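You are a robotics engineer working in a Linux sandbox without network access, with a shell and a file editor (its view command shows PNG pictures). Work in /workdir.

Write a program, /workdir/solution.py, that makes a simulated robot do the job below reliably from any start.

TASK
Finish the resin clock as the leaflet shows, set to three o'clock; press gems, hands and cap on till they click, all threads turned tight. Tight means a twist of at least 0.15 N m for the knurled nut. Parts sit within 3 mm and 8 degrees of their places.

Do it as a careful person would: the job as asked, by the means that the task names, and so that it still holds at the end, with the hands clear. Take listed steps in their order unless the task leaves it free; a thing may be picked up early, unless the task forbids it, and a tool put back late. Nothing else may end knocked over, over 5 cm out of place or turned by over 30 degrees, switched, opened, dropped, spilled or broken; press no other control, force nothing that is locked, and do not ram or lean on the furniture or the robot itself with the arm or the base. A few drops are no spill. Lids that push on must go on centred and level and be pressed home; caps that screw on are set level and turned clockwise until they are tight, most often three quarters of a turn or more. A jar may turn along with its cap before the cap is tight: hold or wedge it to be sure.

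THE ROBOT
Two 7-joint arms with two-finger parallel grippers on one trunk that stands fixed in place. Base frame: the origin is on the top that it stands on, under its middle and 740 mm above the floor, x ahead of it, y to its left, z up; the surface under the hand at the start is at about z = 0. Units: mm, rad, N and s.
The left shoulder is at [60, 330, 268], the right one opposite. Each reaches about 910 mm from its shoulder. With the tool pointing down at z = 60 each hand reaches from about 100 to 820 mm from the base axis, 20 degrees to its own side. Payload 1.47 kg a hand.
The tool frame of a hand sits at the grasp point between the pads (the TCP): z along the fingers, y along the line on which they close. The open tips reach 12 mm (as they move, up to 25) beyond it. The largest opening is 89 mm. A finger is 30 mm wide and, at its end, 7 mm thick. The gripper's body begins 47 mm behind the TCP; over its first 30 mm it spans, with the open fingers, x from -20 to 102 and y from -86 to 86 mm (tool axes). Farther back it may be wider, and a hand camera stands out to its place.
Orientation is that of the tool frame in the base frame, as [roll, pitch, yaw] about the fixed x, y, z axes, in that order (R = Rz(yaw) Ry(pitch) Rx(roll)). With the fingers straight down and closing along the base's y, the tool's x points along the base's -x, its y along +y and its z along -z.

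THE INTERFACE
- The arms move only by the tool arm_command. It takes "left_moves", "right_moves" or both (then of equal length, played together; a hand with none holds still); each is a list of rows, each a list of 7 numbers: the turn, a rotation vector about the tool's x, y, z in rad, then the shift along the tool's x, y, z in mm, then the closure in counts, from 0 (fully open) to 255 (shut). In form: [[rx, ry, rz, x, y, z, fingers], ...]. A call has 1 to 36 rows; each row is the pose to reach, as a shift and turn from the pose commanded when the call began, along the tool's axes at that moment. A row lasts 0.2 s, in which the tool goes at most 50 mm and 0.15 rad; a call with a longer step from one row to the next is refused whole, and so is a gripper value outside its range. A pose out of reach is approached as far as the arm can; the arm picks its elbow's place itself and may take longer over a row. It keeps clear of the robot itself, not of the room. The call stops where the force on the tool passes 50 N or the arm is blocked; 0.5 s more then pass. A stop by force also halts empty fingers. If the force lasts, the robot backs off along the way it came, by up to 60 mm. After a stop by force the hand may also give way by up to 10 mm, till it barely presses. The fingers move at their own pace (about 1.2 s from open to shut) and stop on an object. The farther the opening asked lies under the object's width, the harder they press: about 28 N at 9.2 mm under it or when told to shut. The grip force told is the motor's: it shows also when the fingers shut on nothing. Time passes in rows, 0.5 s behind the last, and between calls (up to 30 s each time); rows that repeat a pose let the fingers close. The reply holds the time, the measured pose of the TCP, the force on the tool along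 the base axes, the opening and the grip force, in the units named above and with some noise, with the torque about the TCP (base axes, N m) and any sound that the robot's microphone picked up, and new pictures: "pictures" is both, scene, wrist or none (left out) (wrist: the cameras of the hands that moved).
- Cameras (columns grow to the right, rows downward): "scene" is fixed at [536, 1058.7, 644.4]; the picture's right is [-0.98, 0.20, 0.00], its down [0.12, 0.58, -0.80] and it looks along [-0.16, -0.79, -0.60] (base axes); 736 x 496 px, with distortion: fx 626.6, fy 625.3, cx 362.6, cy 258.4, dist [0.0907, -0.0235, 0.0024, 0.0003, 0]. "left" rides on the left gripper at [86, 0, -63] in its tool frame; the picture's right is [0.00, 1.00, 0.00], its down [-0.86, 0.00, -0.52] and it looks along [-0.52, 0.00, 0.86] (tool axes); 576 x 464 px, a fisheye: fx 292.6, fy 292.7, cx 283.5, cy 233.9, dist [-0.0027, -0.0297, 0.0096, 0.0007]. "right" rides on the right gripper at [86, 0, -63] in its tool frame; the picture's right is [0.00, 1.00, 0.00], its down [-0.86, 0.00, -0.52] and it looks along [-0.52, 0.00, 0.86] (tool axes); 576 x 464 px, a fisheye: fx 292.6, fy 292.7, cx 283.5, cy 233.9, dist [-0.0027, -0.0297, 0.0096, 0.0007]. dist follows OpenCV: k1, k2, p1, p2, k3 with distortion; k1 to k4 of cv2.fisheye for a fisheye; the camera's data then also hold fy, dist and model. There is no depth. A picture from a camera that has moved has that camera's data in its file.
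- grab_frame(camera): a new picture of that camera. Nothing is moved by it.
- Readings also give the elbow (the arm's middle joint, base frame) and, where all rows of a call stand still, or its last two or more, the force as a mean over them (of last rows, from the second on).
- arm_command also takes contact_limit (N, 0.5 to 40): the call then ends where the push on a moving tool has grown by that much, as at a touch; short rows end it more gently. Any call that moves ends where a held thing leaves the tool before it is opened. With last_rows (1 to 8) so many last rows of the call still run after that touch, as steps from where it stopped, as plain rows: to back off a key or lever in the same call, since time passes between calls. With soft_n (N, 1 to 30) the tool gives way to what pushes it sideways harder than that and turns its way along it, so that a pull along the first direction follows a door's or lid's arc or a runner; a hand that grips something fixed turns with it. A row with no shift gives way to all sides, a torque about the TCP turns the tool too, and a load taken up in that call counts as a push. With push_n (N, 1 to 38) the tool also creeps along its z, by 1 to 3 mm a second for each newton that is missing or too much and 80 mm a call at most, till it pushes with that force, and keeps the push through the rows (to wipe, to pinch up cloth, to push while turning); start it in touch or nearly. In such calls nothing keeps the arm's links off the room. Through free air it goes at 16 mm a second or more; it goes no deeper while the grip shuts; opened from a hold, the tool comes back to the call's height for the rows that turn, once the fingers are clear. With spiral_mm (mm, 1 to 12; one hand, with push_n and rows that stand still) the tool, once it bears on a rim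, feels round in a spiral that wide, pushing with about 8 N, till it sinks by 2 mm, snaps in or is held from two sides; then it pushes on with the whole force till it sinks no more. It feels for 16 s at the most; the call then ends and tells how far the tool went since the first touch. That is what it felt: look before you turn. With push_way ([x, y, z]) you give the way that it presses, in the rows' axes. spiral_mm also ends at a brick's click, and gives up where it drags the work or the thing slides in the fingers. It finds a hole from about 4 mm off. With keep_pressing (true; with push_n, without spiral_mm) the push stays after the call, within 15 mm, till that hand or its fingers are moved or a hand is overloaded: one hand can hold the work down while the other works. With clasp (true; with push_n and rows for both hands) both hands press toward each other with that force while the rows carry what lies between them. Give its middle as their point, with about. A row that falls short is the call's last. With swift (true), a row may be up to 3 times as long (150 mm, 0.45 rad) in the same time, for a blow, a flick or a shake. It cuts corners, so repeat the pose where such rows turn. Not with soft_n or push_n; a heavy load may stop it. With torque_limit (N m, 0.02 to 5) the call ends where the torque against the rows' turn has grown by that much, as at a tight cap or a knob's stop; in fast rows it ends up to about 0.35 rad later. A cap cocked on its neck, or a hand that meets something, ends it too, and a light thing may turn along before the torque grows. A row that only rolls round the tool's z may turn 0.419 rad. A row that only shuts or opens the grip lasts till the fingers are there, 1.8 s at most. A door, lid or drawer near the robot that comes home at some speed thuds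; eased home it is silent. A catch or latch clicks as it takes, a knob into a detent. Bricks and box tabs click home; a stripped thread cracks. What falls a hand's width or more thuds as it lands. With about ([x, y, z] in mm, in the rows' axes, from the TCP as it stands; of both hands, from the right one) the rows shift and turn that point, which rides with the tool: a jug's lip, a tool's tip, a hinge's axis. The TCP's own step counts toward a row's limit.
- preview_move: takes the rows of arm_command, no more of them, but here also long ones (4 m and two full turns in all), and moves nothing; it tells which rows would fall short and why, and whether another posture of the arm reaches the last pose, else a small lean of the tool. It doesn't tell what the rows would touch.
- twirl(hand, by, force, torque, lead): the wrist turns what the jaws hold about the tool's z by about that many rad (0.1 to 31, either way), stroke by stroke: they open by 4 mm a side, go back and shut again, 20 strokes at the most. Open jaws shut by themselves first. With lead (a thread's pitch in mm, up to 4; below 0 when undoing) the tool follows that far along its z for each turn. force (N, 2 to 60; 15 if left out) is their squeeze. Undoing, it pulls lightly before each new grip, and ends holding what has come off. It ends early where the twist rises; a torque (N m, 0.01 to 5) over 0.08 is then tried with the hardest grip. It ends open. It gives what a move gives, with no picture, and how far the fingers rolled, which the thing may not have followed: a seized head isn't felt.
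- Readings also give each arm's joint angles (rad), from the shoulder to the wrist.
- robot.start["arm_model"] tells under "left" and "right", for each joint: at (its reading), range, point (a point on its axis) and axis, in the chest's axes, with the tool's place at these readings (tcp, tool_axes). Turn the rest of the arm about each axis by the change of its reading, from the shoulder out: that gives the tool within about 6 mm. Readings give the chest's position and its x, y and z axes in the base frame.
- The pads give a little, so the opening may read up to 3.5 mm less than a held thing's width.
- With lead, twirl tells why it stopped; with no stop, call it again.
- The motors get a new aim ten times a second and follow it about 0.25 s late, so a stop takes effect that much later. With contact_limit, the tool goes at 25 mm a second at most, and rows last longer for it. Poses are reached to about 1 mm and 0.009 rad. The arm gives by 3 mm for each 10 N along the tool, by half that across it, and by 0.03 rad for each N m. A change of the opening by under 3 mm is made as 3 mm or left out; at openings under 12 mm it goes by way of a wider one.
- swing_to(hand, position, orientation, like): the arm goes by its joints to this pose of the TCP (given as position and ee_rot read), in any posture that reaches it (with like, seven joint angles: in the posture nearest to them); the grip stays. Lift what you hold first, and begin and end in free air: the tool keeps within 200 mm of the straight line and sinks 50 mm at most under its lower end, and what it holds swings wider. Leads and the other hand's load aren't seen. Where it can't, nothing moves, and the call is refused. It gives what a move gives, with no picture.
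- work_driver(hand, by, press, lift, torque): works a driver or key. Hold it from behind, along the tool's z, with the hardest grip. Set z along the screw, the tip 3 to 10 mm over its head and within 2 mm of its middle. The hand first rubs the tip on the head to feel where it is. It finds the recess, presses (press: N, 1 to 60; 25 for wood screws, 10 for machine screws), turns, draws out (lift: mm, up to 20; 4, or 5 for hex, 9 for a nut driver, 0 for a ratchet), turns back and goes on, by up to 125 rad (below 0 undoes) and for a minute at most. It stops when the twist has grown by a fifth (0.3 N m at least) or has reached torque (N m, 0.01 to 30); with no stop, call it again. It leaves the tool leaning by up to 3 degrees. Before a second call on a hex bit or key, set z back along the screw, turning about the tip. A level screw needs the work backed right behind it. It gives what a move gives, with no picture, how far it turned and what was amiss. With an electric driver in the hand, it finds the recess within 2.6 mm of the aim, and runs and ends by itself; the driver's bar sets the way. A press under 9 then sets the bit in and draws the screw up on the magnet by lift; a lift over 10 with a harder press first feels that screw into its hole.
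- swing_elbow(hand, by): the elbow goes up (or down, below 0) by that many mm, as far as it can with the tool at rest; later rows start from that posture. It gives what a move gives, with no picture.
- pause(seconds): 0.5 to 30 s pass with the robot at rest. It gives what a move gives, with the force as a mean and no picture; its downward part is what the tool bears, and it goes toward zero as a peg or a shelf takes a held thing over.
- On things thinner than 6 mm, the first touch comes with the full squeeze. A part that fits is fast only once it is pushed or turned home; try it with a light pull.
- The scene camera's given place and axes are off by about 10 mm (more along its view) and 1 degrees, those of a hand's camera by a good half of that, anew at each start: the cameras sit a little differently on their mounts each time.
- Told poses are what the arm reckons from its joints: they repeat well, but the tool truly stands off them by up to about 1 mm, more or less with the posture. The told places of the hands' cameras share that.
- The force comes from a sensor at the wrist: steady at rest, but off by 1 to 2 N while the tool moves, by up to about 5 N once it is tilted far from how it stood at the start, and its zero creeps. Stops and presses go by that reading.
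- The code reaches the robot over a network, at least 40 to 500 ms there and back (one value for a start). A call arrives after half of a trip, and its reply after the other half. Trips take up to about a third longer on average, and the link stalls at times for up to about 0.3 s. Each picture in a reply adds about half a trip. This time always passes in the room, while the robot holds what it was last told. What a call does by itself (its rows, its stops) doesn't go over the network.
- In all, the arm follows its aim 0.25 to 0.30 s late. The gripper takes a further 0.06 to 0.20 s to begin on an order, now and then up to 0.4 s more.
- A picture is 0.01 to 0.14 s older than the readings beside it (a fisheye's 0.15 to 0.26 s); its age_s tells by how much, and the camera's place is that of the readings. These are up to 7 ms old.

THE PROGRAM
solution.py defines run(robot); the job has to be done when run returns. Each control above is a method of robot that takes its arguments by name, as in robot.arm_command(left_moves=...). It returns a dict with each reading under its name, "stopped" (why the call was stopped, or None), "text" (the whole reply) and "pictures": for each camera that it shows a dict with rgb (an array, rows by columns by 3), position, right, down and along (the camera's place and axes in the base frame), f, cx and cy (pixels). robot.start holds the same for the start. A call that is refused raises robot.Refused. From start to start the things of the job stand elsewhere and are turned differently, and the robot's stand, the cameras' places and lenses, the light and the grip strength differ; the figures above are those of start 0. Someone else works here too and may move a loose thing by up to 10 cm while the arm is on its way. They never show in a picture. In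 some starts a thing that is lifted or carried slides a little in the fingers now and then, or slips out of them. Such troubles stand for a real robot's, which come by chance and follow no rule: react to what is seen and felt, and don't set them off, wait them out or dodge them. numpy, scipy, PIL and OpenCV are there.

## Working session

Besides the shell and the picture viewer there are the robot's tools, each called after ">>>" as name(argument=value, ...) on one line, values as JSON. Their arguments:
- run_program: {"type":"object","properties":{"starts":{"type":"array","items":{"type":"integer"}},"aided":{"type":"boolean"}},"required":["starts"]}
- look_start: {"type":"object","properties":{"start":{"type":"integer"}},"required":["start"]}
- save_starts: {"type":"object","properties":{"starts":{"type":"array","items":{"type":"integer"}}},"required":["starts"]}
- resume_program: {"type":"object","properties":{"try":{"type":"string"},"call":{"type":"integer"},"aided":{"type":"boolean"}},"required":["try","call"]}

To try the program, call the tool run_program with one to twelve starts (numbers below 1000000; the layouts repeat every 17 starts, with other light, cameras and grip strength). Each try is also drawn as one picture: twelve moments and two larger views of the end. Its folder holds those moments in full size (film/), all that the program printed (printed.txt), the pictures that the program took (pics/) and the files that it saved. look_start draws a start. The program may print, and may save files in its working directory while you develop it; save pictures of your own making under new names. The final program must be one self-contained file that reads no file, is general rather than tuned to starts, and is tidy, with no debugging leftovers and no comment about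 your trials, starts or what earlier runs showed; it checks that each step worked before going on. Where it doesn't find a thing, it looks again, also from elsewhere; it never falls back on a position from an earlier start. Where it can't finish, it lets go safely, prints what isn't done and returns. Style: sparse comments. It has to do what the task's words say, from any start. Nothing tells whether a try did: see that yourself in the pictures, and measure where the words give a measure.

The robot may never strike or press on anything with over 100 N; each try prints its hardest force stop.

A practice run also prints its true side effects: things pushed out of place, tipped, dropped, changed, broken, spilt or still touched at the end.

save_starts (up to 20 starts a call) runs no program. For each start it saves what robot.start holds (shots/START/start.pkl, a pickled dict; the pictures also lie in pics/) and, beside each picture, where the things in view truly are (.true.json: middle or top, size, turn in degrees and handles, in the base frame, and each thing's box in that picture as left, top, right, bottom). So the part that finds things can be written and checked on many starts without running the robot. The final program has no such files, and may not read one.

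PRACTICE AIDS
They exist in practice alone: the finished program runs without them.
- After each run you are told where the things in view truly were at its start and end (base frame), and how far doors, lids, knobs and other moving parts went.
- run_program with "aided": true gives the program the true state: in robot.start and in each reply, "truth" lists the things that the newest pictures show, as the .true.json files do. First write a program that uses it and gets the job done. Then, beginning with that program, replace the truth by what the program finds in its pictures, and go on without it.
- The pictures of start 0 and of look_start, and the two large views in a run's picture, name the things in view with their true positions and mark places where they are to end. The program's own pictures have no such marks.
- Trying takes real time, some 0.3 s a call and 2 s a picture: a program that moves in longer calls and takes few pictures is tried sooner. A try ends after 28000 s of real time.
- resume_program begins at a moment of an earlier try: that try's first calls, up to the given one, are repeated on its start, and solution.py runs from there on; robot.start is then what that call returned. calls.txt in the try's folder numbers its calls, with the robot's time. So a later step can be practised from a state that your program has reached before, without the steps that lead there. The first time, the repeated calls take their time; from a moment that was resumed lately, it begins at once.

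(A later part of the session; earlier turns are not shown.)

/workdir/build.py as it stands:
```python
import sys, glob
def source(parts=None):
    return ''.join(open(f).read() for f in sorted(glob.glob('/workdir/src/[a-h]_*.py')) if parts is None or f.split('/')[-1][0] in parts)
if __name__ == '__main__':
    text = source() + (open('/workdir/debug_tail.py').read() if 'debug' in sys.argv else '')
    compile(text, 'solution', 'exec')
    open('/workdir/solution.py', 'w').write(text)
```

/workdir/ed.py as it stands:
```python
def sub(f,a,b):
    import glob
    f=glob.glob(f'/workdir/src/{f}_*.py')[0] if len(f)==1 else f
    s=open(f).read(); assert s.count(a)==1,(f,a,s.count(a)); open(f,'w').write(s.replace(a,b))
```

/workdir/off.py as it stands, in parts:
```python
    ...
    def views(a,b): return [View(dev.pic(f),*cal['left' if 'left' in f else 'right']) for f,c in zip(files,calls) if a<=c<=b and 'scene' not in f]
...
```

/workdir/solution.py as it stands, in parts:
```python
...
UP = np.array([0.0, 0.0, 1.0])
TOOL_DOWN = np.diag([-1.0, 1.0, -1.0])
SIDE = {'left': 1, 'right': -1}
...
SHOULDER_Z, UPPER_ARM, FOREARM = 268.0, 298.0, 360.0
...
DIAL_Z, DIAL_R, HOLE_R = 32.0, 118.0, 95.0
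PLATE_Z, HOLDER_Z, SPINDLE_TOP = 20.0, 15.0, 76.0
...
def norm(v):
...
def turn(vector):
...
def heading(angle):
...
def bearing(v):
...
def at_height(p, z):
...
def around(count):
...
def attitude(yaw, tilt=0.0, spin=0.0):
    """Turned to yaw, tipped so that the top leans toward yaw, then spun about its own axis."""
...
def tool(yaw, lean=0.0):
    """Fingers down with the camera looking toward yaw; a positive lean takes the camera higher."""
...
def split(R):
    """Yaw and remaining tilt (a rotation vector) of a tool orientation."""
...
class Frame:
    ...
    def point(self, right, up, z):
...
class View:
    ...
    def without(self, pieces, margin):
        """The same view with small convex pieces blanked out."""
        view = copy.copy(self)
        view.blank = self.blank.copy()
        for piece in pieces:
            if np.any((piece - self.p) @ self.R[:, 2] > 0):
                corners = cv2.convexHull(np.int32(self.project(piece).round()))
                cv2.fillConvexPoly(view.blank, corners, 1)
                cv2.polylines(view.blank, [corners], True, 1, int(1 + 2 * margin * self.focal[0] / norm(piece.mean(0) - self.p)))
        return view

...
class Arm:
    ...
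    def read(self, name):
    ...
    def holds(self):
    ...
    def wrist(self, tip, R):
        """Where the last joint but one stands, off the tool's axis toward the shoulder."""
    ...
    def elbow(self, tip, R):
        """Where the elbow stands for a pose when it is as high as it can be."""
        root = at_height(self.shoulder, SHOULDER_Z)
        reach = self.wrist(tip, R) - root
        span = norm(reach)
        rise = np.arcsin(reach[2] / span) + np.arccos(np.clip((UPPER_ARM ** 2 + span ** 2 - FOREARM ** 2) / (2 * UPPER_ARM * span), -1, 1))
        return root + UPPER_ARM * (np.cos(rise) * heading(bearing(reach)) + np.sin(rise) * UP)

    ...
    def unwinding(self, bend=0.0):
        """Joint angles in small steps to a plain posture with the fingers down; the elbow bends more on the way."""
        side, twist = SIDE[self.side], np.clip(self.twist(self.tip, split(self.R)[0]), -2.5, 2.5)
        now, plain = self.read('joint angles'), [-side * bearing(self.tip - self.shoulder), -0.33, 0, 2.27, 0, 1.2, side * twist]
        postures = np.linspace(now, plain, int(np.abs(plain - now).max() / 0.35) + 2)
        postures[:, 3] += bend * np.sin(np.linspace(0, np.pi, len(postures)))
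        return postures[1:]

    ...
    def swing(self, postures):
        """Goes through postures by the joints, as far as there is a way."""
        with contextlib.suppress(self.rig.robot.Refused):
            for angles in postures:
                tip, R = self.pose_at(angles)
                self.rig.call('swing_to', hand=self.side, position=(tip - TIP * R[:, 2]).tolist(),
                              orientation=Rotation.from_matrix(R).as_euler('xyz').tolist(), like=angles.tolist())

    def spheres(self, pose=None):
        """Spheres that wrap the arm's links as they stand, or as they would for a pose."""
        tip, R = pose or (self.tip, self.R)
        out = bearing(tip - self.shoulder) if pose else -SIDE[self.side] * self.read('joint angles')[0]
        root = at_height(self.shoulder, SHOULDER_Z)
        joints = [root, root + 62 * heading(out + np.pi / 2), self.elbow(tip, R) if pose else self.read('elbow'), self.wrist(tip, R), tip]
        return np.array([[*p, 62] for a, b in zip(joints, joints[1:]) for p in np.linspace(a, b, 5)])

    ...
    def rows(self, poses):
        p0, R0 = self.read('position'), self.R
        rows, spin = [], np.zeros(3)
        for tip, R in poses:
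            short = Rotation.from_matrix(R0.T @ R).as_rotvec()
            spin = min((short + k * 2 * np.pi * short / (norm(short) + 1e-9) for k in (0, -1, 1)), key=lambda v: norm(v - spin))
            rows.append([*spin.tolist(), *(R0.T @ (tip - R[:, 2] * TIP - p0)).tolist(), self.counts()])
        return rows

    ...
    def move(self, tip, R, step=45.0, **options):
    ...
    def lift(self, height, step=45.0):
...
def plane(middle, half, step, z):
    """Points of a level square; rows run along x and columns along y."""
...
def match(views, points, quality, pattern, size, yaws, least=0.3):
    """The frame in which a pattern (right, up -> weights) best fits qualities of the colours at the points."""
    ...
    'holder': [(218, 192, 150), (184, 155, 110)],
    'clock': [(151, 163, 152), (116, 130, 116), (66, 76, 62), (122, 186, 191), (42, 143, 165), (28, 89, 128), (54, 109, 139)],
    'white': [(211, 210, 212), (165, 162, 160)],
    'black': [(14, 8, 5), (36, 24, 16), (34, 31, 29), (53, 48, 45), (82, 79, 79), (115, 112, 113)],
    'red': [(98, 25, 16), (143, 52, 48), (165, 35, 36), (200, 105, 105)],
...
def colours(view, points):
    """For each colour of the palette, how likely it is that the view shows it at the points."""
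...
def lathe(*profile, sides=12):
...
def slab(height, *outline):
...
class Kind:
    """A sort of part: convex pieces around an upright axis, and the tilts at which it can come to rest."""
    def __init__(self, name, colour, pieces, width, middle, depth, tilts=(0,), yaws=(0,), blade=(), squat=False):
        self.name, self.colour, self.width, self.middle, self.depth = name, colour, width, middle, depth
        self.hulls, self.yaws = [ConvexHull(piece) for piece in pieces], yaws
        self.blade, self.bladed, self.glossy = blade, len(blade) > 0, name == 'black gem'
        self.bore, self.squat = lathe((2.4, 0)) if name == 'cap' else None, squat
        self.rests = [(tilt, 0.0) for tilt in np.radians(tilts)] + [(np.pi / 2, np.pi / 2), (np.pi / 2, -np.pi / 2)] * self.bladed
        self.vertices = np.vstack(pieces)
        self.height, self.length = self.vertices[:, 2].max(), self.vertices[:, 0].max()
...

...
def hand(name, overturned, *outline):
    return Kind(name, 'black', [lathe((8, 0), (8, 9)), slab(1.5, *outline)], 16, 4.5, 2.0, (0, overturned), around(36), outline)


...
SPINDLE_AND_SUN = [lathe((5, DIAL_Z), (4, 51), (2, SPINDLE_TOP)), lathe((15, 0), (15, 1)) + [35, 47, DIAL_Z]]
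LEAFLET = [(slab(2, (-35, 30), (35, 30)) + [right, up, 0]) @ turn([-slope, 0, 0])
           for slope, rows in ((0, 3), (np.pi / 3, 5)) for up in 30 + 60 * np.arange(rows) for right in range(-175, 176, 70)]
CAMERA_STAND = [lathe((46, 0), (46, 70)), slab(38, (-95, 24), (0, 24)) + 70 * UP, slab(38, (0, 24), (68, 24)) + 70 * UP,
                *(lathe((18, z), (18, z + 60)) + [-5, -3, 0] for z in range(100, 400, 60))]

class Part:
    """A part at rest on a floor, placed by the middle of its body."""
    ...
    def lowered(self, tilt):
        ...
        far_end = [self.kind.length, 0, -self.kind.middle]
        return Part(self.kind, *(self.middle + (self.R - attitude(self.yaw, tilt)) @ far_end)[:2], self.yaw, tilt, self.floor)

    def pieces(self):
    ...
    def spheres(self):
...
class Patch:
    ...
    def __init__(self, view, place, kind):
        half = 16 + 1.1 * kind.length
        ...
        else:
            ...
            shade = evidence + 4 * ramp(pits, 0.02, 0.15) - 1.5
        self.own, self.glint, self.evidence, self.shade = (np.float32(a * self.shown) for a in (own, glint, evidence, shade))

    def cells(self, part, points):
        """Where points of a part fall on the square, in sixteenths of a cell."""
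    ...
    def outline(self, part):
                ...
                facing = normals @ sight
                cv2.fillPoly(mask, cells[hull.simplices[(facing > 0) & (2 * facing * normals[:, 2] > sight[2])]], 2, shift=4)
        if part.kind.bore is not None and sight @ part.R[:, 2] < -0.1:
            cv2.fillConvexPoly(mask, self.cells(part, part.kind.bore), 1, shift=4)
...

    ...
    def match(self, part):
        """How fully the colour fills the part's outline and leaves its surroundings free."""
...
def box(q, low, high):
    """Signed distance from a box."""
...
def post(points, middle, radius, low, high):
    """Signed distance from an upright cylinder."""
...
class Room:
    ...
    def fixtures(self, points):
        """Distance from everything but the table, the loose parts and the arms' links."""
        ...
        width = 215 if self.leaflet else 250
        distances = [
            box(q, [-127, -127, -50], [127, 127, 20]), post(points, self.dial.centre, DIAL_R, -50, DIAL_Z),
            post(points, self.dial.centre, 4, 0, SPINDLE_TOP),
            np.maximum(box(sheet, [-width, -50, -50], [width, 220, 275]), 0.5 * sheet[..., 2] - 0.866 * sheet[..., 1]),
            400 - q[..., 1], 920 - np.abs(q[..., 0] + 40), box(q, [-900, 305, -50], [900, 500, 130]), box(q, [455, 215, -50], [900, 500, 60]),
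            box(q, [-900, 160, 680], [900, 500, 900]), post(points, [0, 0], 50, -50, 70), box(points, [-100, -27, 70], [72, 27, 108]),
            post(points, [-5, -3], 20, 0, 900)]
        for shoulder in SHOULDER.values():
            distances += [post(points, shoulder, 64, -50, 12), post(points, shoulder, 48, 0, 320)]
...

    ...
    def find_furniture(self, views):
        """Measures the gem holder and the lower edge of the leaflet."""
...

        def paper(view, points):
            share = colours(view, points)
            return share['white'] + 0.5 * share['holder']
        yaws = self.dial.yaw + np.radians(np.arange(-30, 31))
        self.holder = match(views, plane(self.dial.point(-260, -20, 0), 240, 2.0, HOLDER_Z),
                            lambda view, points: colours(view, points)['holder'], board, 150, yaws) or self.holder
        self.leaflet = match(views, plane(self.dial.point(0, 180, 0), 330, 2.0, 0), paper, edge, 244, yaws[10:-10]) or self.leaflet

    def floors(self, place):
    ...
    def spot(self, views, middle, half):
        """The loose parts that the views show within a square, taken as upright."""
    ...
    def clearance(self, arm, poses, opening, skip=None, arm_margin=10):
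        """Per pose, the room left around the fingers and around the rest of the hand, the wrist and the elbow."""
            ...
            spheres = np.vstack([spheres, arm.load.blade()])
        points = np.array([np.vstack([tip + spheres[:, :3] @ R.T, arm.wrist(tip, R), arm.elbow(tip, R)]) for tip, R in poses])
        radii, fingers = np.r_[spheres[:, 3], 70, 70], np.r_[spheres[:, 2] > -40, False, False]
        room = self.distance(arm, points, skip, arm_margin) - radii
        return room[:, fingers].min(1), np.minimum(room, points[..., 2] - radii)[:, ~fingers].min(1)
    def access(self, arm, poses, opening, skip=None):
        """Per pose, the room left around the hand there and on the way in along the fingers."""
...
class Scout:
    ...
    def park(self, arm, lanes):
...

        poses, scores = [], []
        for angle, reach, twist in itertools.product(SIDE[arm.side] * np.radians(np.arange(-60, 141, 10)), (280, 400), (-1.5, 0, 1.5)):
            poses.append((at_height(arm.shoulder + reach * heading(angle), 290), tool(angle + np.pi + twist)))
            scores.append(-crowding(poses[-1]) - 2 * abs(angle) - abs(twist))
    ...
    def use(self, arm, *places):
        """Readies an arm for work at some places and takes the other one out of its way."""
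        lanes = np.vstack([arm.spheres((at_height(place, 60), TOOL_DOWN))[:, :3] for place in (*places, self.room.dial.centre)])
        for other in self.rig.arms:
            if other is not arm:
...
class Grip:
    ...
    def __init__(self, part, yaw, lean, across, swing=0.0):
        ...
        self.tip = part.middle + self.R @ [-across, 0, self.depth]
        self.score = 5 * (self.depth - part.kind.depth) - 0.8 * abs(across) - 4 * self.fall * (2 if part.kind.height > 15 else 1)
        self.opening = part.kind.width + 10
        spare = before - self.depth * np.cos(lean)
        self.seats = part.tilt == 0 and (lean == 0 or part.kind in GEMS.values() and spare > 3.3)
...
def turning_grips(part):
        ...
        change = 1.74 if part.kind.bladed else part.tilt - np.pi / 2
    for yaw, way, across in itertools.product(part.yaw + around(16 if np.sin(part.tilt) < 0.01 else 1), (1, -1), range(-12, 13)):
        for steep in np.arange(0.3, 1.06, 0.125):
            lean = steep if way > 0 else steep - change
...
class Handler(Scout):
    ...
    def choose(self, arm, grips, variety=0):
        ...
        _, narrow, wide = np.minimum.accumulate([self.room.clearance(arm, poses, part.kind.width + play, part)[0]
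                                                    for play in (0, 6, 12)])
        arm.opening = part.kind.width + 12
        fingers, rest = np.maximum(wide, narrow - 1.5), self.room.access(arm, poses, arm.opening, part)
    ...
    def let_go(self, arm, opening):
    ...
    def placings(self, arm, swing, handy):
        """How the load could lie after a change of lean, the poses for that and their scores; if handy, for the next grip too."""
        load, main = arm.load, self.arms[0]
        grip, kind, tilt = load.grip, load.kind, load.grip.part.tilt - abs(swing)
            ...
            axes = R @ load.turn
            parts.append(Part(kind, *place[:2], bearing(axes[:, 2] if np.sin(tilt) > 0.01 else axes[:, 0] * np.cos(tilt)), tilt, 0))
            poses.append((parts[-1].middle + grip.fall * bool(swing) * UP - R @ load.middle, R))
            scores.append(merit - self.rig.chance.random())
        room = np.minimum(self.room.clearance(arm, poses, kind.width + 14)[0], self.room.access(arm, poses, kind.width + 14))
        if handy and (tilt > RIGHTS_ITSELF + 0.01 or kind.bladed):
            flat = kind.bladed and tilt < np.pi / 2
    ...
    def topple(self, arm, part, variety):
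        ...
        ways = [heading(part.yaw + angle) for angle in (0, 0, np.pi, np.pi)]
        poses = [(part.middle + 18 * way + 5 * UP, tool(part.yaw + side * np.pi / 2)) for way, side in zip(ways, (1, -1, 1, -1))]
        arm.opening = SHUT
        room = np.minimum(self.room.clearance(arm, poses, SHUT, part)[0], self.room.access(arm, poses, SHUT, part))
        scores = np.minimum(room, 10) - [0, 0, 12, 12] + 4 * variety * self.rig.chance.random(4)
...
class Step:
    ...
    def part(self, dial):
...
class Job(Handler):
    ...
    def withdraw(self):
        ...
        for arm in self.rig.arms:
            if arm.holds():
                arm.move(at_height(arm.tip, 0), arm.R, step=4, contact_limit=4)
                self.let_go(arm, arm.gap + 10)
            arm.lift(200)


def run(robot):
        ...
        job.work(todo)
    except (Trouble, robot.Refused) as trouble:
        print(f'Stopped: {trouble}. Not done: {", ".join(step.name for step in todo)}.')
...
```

View /workdir/v/leaf_rect.png

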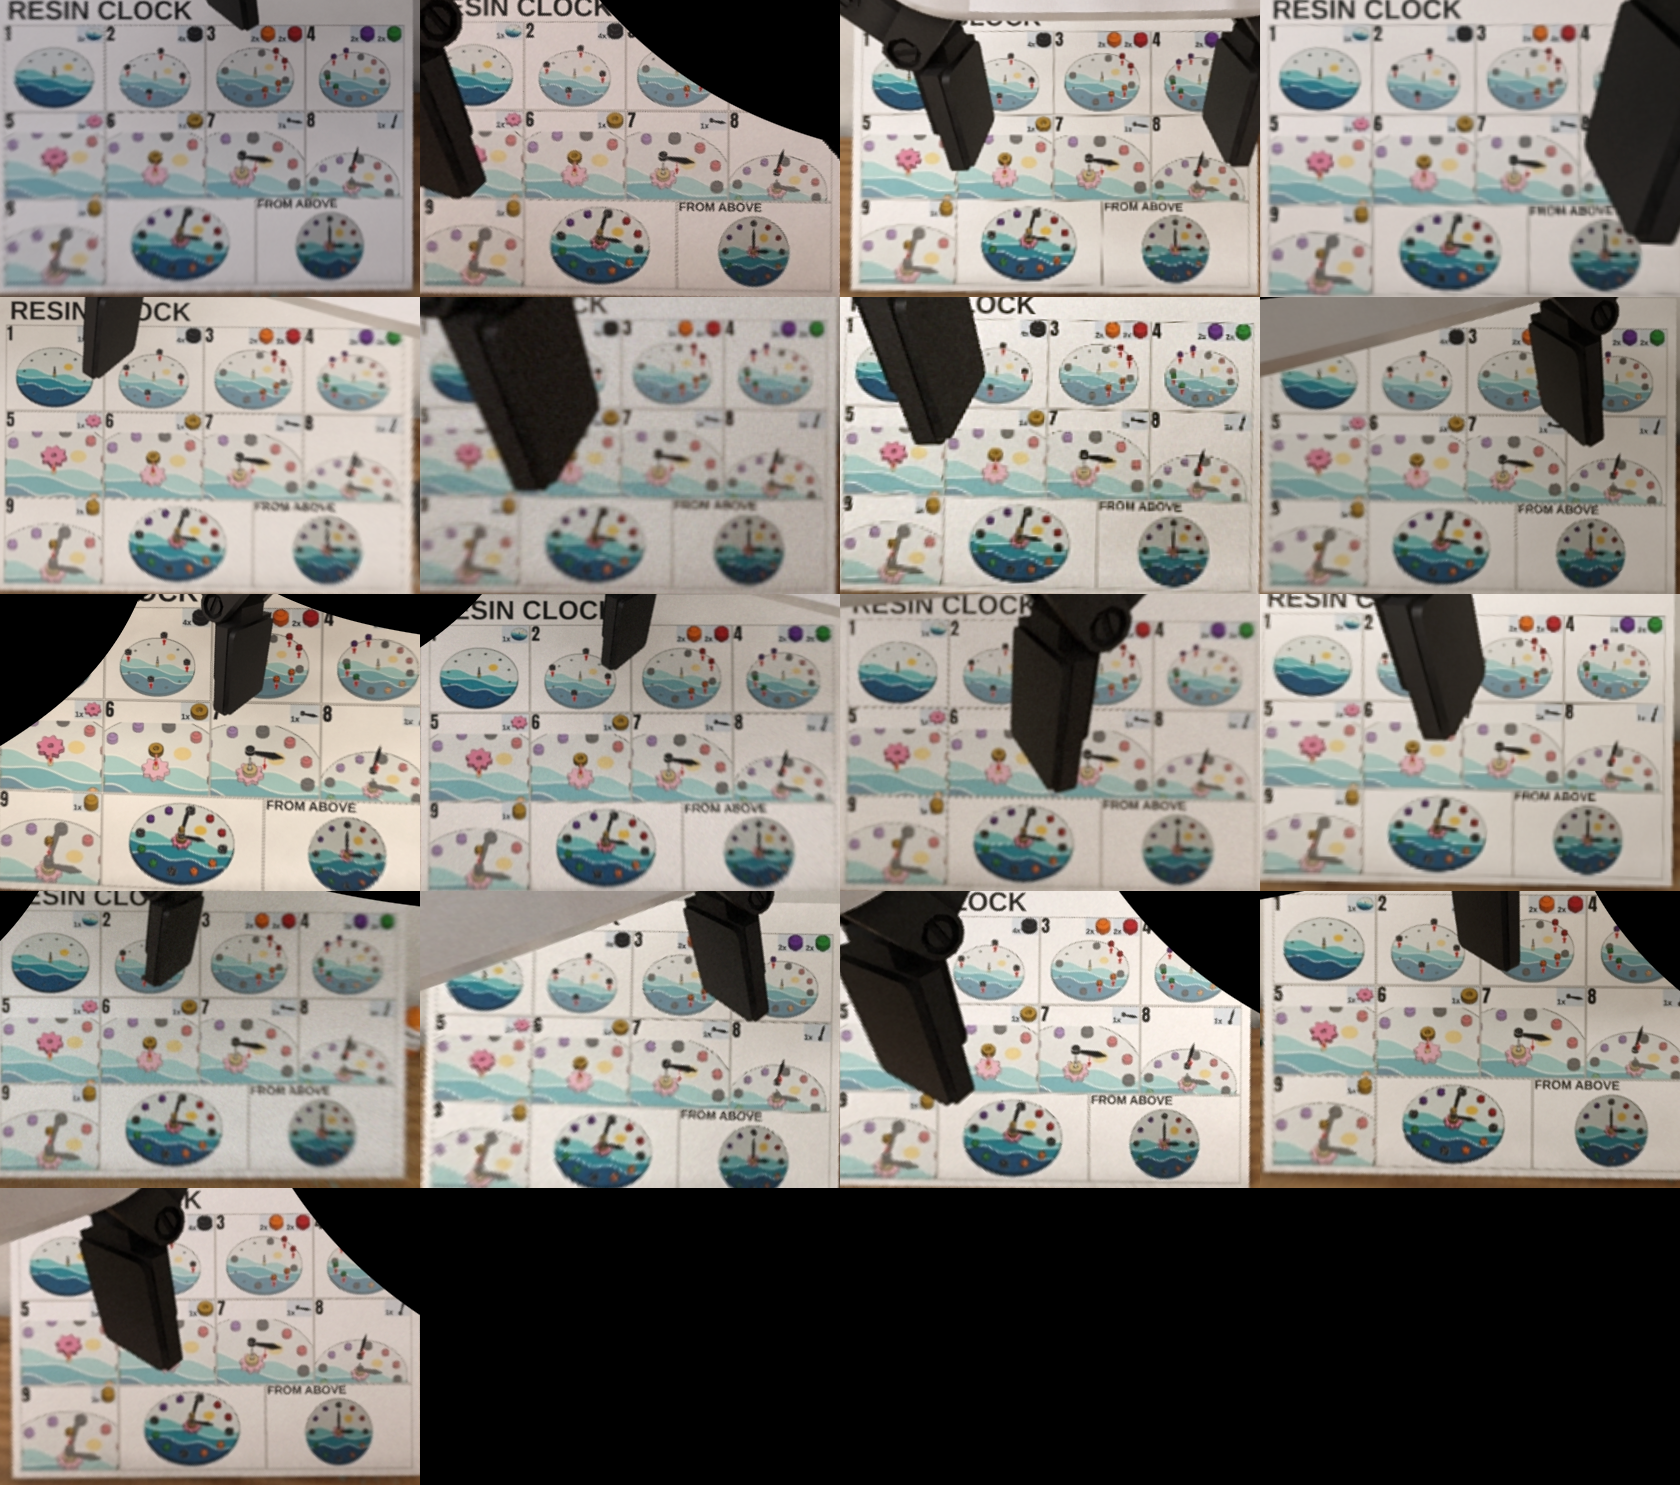

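```bash
cd /workdir; python3 - <<'E'
from ed import sub
sub('a', """                cv2.polylines(view.blank, [corners], True, 1, int(1 + 2 * margin * self.focal[0] / norm(piece.mean(0) - self.p)))
""", """                rim = 2 * margin * self.focal[0] / norm(piece.mean(0) - self.p)
                cv2.polylines(view.blank, [corners], True, 1, int(1 + rim))
""")
sub('a', """        rise = np.arcsin(reach[2] / span) + np.arccos(np.clip((UPPER_ARM ** 2 + span ** 2 - FOREARM ** 2) / (2 * UPPER_ARM * span), -1, 1))
""", """        cosine = (UPPER_ARM ** 2 + span ** 2 - FOREARM ** 2) / (2 * UPPER_ARM * span)
        rise = np.arcsin(reach[2] / span) + np.arccos(np.clip(cosine, -1, 1))
""")
sub('a', """        now, plain = self.read('joint angles'), [-side * bearing(self.tip - self.shoulder), -0.33, 0, 2.27, 0, 1.2, side * twist]
""", """        now = self.read('joint angles')
        plain = [-side * bearing(self.tip - self.shoulder), -0.33, 0, 2.27, 0, 1.2, side * twist]
""")
sub('a', """        joints = [root, root + 62 * heading(out + np.pi / 2), self.elbow(tip, R) if pose else self.read('elbow'), self.wrist(tip, R), tip]
""", """        elbow = self.elbow(tip, R) if pose else self.read('elbow')
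        joints = [root, root + 62 * heading(out + np.pi / 2), elbow, self.wrist(tip, R), tip]
""")
sub('a', """            spin = min((short + k * 2 * np.pi * short / (norm(short) + 1e-9) for k in (0, -1, 1)), key=lambda v: norm(v - spin))
""", """            full = 2 * np.pi * short / (norm(short) + 1e-9)
            spin = min(short, short - full, short + full, key=lambda v: norm(v - spin))
""")
sub('c', """    'clock': [(151, 163, 152), (116, 130, 116), (66, 76, 62), (122, 186, 191), (42, 143, 165), (28, 89, 128), (54, 109, 139)],
""", """    'clock': [(151, 163, 152), (116, 130, 116), (66, 76, 62),
              (122, 186, 191), (42, 143, 165), (28, 89, 128), (54, 109, 139)],
""")
sub('c', """        self.rests = [(tilt, 0.0) for tilt in np.radians(tilts)] + [(np.pi / 2, np.pi / 2), (np.pi / 2, -np.pi / 2)] * self.bladed
""", """        on_edge = [(np.pi / 2, np.pi / 2), (np.pi / 2, -np.pi / 2)] if self.bladed else []
        self.rests = [(tilt, 0.0) for tilt in np.radians(tilts)] + on_edge
""")
sub('c', """    return Kind(name, 'black', [lathe((8, 0), (8, 9)), slab(1.5, *outline)], 16, 4.5, 2.0, (0, overturned), around(36), outline)
""", """    pieces = [lathe((8, 0), (8, 9)), slab(1.5, *outline)]
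    return Kind(name, 'black', pieces, 16, 4.5, 2.0, (0, overturned), around(36), outline)
""")
sub('c', """LEAFLET = [(slab(2, (-35, 30), (35, 30)) + [right, up, 0]) @ turn([-slope, 0, 0])
           for slope, rows in ((0, 3), (np.pi / 3, 5)) for up in 30 + 60 * np.arange(rows) for right in range(-175, 176, 70)]
""", """LEAFLET = [(slab(2, (-35, 30), (35, 30)) + [right, up, 0]) @ turn([-slope, 0, 0])
           for slope, rows in ((0, 3), (np.pi / 3, 5))
           for up in 30 + 60 * np.arange(rows) for right in range(-175, 176, 70)]
""")
sub('c', """        return Part(self.kind, *(self.middle + (self.R - attitude(self.yaw, tilt)) @ far_end)[:2], self.yaw, tilt, self.floor)
""", """        middle = self.middle + (self.R - attitude(self.yaw, tilt)) @ far_end
        return Part(self.kind, *middle[:2], self.yaw, tilt, self.floor)
""")
sub('c', """        self.own, self.glint, self.evidence, self.shade = (np.float32(a * self.shown) for a in (own, glint, evidence, shade))
""", """        self.own, self.glint, self.evidence, self.shade = np.float32([own, glint, evidence, shade]) * self.shown
""")
sub('c', """                cv2.fillPoly(mask, cells[hull.simplices[(facing > 0) & (2 * facing * normals[:, 2] > sight[2])]], 2, shift=4)
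""", """                skyward = (facing > 0) & (2 * facing * normals[:, 2] > sight[2])
                cv2.fillPoly(mask, cells[hull.simplices[skyward]], 2, shift=4)
""")
sub('d', """        distances = [
            box(q, [-127, -127, -50], [127, 127, 20]), post(points, self.dial.centre, DIAL_R, -50, DIAL_Z),
            post(points, self.dial.centre, 4, 0, SPINDLE_TOP),
            np.maximum(box(sheet, [-width, -50, -50], [width, 220, 275]), 0.5 * sheet[..., 2] - 0.866 * sheet[..., 1]),
            400 - q[..., 1], 920 - np.abs(q[..., 0] + 40), box(q, [-900, 305, -50], [900, 500, 130]), box(q, [455, 215, -50], [900, 500, 60]),
            box(q, [-900, 160, 680], [900, 500, 900]), post(points, [0, 0], 50, -50, 70), box(points, [-100, -27, 70], [72, 27, 108]),
            post(points, [-5, -3], 20, 0, 900)]
""", """        clock = [box(q, [-127, -127, -50], [127, 127, 20]), post(points, self.dial.centre, DIAL_R, -50, DIAL_Z),
                 post(points, self.dial.centre, 4, 0, SPINDLE_TOP)]
        easel = np.maximum(box(sheet, [-width, -50, -50], [width, 220, 275]), 0.5 * sheet[..., 2] - 0.866 * sheet[..., 1])
        walls = [400 - q[..., 1], 920 - np.abs(q[..., 0] + 40), box(q, [-900, 160, 680], [900, 500, 900])]
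        supplies = [box(q, [-900, 305, -50], [900, 500, 130]), box(q, [455, 215, -50], [900, 500, 60])]
        stand = [post(points, [0, 0], 50, -50, 70), box(points, [-100, -27, 70], [72, 27, 108]),
                 post(points, [-5, -3], 20, 0, 900)]
        distances = [*clock, easel, *walls, *supplies, *stand]
""")
sub('d', """        self.holder = match(views, plane(self.dial.point(-260, -20, 0), 240, 2.0, HOLDER_Z),
                            lambda view, points: colours(view, points)['holder'], board, 150, yaws) or self.holder
        self.leaflet = match(views, plane(self.dial.point(0, 180, 0), 330, 2.0, 0), paper, edge, 244, yaws[10:-10]) or self.leaflet
""", """        beside = plane(self.dial.point(-260, -20, 0), 240, 2.0, HOLDER_Z)
        behind = plane(self.dial.point(0, 180, 0), 330, 2.0, 0)
        self.holder = match(views, beside, pine, board, 150, yaws) or self.holder
        self.leaflet = match(views, behind, paper, edge, 244, yaws[10:-10]) or self.leaflet
""")
sub('d', """        def paper(view, points):
""", """        def pine(view, points):
            return colours(view, points)['holder']

        def paper(view, points):
""")
sub('d', """        points = np.array([np.vstack([tip + spheres[:, :3] @ R.T, arm.wrist(tip, R), arm.elbow(tip, R)]) for tip, R in poses])
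""", """        points = np.array([np.vstack([tip + spheres[:, :3] @ R.T, arm.wrist(tip, R), arm.elbow(tip, R)])
                           for tip, R in poses])
""")
sub('e', """        poses, scores = [], []
        for angle, reach, twist in itertools.product(SIDE[arm.side] * np.radians(np.arange(-60, 141, 10)), (280, 400), (-1.5, 0, 1.5)):
""", """        poses, scores, angles = [], [], SIDE[arm.side] * np.radians(np.arange(-60, 141, 10))
        for angle, reach, twist in itertools.product(angles, (280, 400), (-1.5, 0, 1.5)):
""")
sub('e', """        lanes = np.vstack([arm.spheres((at_height(place, 60), TOOL_DOWN))[:, :3] for place in (*places, self.room.dial.centre)])
""", """        places = (*places, self.room.dial.centre)
        lanes = np.vstack([arm.spheres((at_height(place, 60), TOOL_DOWN))[:, :3] for place in places])
""")
sub('f', """        self.score = 5 * (self.depth - part.kind.depth) - 0.8 * abs(across) - 4 * self.fall * (2 if part.kind.height > 15 else 1)
""", """        self.score = 5 * (self.depth - part.kind.depth) - 0.8 * abs(across)
        self.score -= self.fall * (8 if part.kind.height > 15 else 4)
""")
sub('f', """    for yaw, way, across in itertools.product(part.yaw + around(16 if np.sin(part.tilt) < 0.01 else 1), (1, -1), range(-12, 13)):
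""", """    yaws = part.yaw + around(16 if np.sin(part.tilt) < 0.01 else 1)
    for yaw, way, across in itertools.product(yaws, (1, -1), range(-12, 13)):
""")
sub('f', '''        """How the load could lie after a change of lean, the poses for that and their scores; if handy, for the next grip too."""
''', '''        """How the load could lie after a change of lean, with poses and scores; if handy, the next grip counts too."""
''')
sub('f', """            parts.append(Part(kind, *place[:2], bearing(axes[:, 2] if np.sin(tilt) > 0.01 else axes[:, 0] * np.cos(tilt)), tilt, 0))
""", """            facing = axes[:, 2] if np.sin(tilt) > 0.01 else axes[:, 0] * np.cos(tilt)
            parts.append(Part(kind, *place[:2], bearing(facing), tilt, 0))
""")
sub('f', """        room = np.minimum(self.room.clearance(arm, poses, kind.width + 14)[0], self.room.access(arm, poses, kind.width + 14))
""", """        opening = kind.width + 14
        room = np.minimum(self.room.clearance(arm, poses, opening)[0], self.room.access(arm, poses, opening))
""")
sub('f', """        poses = [(part.middle + 18 * way + 5 * UP, tool(part.yaw + side * np.pi / 2)) for way, side in zip(ways, (1, -1, 1, -1))]
""", """        poses = [(part.middle + 18 * way + 5 * UP, tool(part.yaw + side * np.pi / 2))
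                 for way, side in zip(ways, (1, -1, 1, -1))]
""")
sub('f', """                                                    for play in (0, 6, 12)])
""", """                                                 for play in (0, 6, 12)])
""")
sub('g', """            if arm.holds():
                arm.move(at_height(arm.tip, 0), arm.R, step=4, contact_limit=4)
                self.let_go(arm, arm.gap + 10)
            arm.lift(200)
""", """            with contextlib.suppress(self.rig.robot.Refused):
                if arm.holds():
                    arm.move(at_height(arm.tip, 0), arm.R, step=4, contact_limit=4)
                    self.let_go(arm, arm.gap + 10)
                arm.lift(200)
""")
sub('g', "    except (Trouble, robot.Refused) as trouble:", "    except Exception as trouble:")
import build
for i, l in enumerate(build.source().split('\n')):
    if len(l) > 122: print(len(l), l)
E
python3 build.py; tail -22 solution.py; python3 - <<'E'
import glob, json, pickle, numpy as np, cv2
def load(dir):
    ns = {}; exec(''.join(open(f).read() for f in sorted(glob.glob(f'/workdir/{dir}/[a-d]_*.py'))), ns); return ns
out = []
for dir in ('src_v5', 'src'):
    n = load(dir); views = []
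    for f in sorted(glob.glob('/workdir/runs/058_start605/pics/*.png'))[:26]:
        if 'scene' in f: continue
        j = json.load(open(f[:-4] + '.json')); j['rgb'] = cv2.imread(f)[..., ::-1].copy(); views.append(n['View'](j))
    dial = n['rough_dial'](views[:14]); room = n['Room']([], dial); room.find_furniture(views[2:])
    parts = room.spot(views[8:], dial.point(0, -60, 0), 560)
    pts = np.random.default_rng(0).uniform([-300, -900, -20], [1000, 900, 900], (5000, 3))
    out.append((np.array([[*p.middle, p.yaw, p.score, p.match] for p in parts]), room.fixtures(pts)))
print(out[0][0].shape, np.abs(out[0][0] - out[1][0]).max(), np.abs(out[0][1] - out[1][1]).max())
E
```

```text
124         self.load = Load(grip.part.kind, self.R.T @ (middle - self.tip) * [1, 0, 1], self.R.T @ grip.part.R, self.gap, grip)
123         return Part(self.kind, self.middle[0] + dx, self.middle[1] + dy, self.yaw + dyaw, self.tilt, self.floor, self.spin)
123             part = max((polish(trial, patches, (3, 1.5, 0.7, 0.3)) for trial in trials[:3]), key=lambda trial: trial.score)
123                                   *self.clearance(arm, hover, opening, skip), *self.clearance(arm, lifted, opening, skip)])
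123         return identify(self.room.without_neighbours(views, part), part.middle, [part.kind], self.room.floors(part.middle))
                    break
            else:
                raise Trouble(f'the {step.name} would not go on')
            self.room.mounted.append(todo.pop(0).part(self.room.dial))

    def withdraw(self):
        """Lowers what is still held onto what lies below, lets go and lifts the hands clear."""
        for arm in self.rig.arms:
            with contextlib.suppress(self.rig.robot.Refused):
                if arm.holds():
                    arm.move(at_height(arm.tip, 0), arm.R, step=4, contact_limit=4)
                    self.let_go(arm, arm.gap + 10)
                arm.lift(200)


def run(robot):
    job, todo = Job(Rig(robot)), list(STEPS)
    try:
        job.work(todo)
    except Exception as trouble:
        print(f'Stopped: {trouble}. Not done: {", ".join(step.name for step in todo)}.')
    job.withdraw()
(18, 6) 0.0 0.0
```

```bash
cd /workdir; head -c 900 runs/058_start605/calls.txt; echo; grep -i -c "snap\|thud\|left the tool" runs/058_start605/calls.txt; grep -i "stop" runs/058_start605/calls.txt | cut -c1-200 | sort -k5 | awk '{$1="";$2="";print}' | sed 's/[0-9.]\+//g' | sort | uniq -c | sort -rn | head; cat slips.py | head -20
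```

```text
1 1.6 s arm_command
2 2.9 s arm_command
3 3.2 s preview_move
4 6.5 s arm_command
5 9.8 s arm_command
6 13.1 s arm_command
7 16.5 s arm_command
8 19.7 s arm_command
9 21.0 s arm_command
10 22.1 s arm_command
11 24.3 s arm_command
12 25.4 s arm_command
13 28.9 s arm_command
14 30.2 s arm_command
15 31.3 s arm_command
16 34.7 s arm_command
17 36.1 s arm_command
18 37.2 s arm_command
19 40.6 s arm_command
20 42.1 s arm_command
21 43.1 s arm_command
22 43.8 s preview_move
23 47.1 s arm_command
24 50.4 s arm_command
25 52.0 s arm_command
26 53.3 s swing_elbow
27 56.6 s arm_command
28 58.4 s swing_elbow
29 59.8 s arm_command
30 60.9 s arm_command
31 63.1 s arm_command
32 64.2 s arm_command
33 67.6 s arm_command
34 69.1 s arm_command
35 70.2 s arm_command
36 73.6 s arm_command
37 75.1 s arm_command
38 76.2 s arm_command
39 79.5 s arm_command
40 81.0 s arm_command
41 82.0 s arm_command
42 82.8 s 
0
import glob,re,sys
for f in sorted(sum((glob.glob(f'runs/{int(a):03d}_*/log.txt') for a in sys.argv[1:]),[])):
    L=[l.strip() for l in open(f)]; kind=None; lifts=0; out=[]; held=[]
    for i,l in enumerate(L):
        if l.startswith('> take'): kind=re.search(r'<grip (.*?) yaw',l).group(1); lifts+=1; t0=i
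        if l.startswith('> recover'):
            last=[x for x in L[t0:i] if x.startswith('.')]
            z=re.search(r'\[\s*([-\d.]+)\s+([-\d.]+)\s+([-\d.]+)\s*\] F',last[-1]).group(3)
            nxt=next((x for x in L[i:] if x.startswith('truth') and kind.split()[-1] in x),'')
            tl=re.findall(r', (\d+)\)',nxt)
            out.append(f'{kind.split()[-1] if "gem" in kind else kind}@z{float(z):.0f}->{tl[:1]}')
        m=l.startswith('! held') and re.search(r"'(.*?)', array\(\[(.*?)\]\), ([-\d.]+), (\d+)",l)
        if m:
            v=[float(x) for x in m.group(2).split(',')]
            if abs(v[0])>1.6 or abs(v[1])>1.6 or int(m.group(4))>3 or not -1.5<v[2]<4: held.append((m.group(1),v,m.group(4)))
    print(f.split('/')[1],'lifts',lifts,' '.join(out).replace("'",''),held)
```

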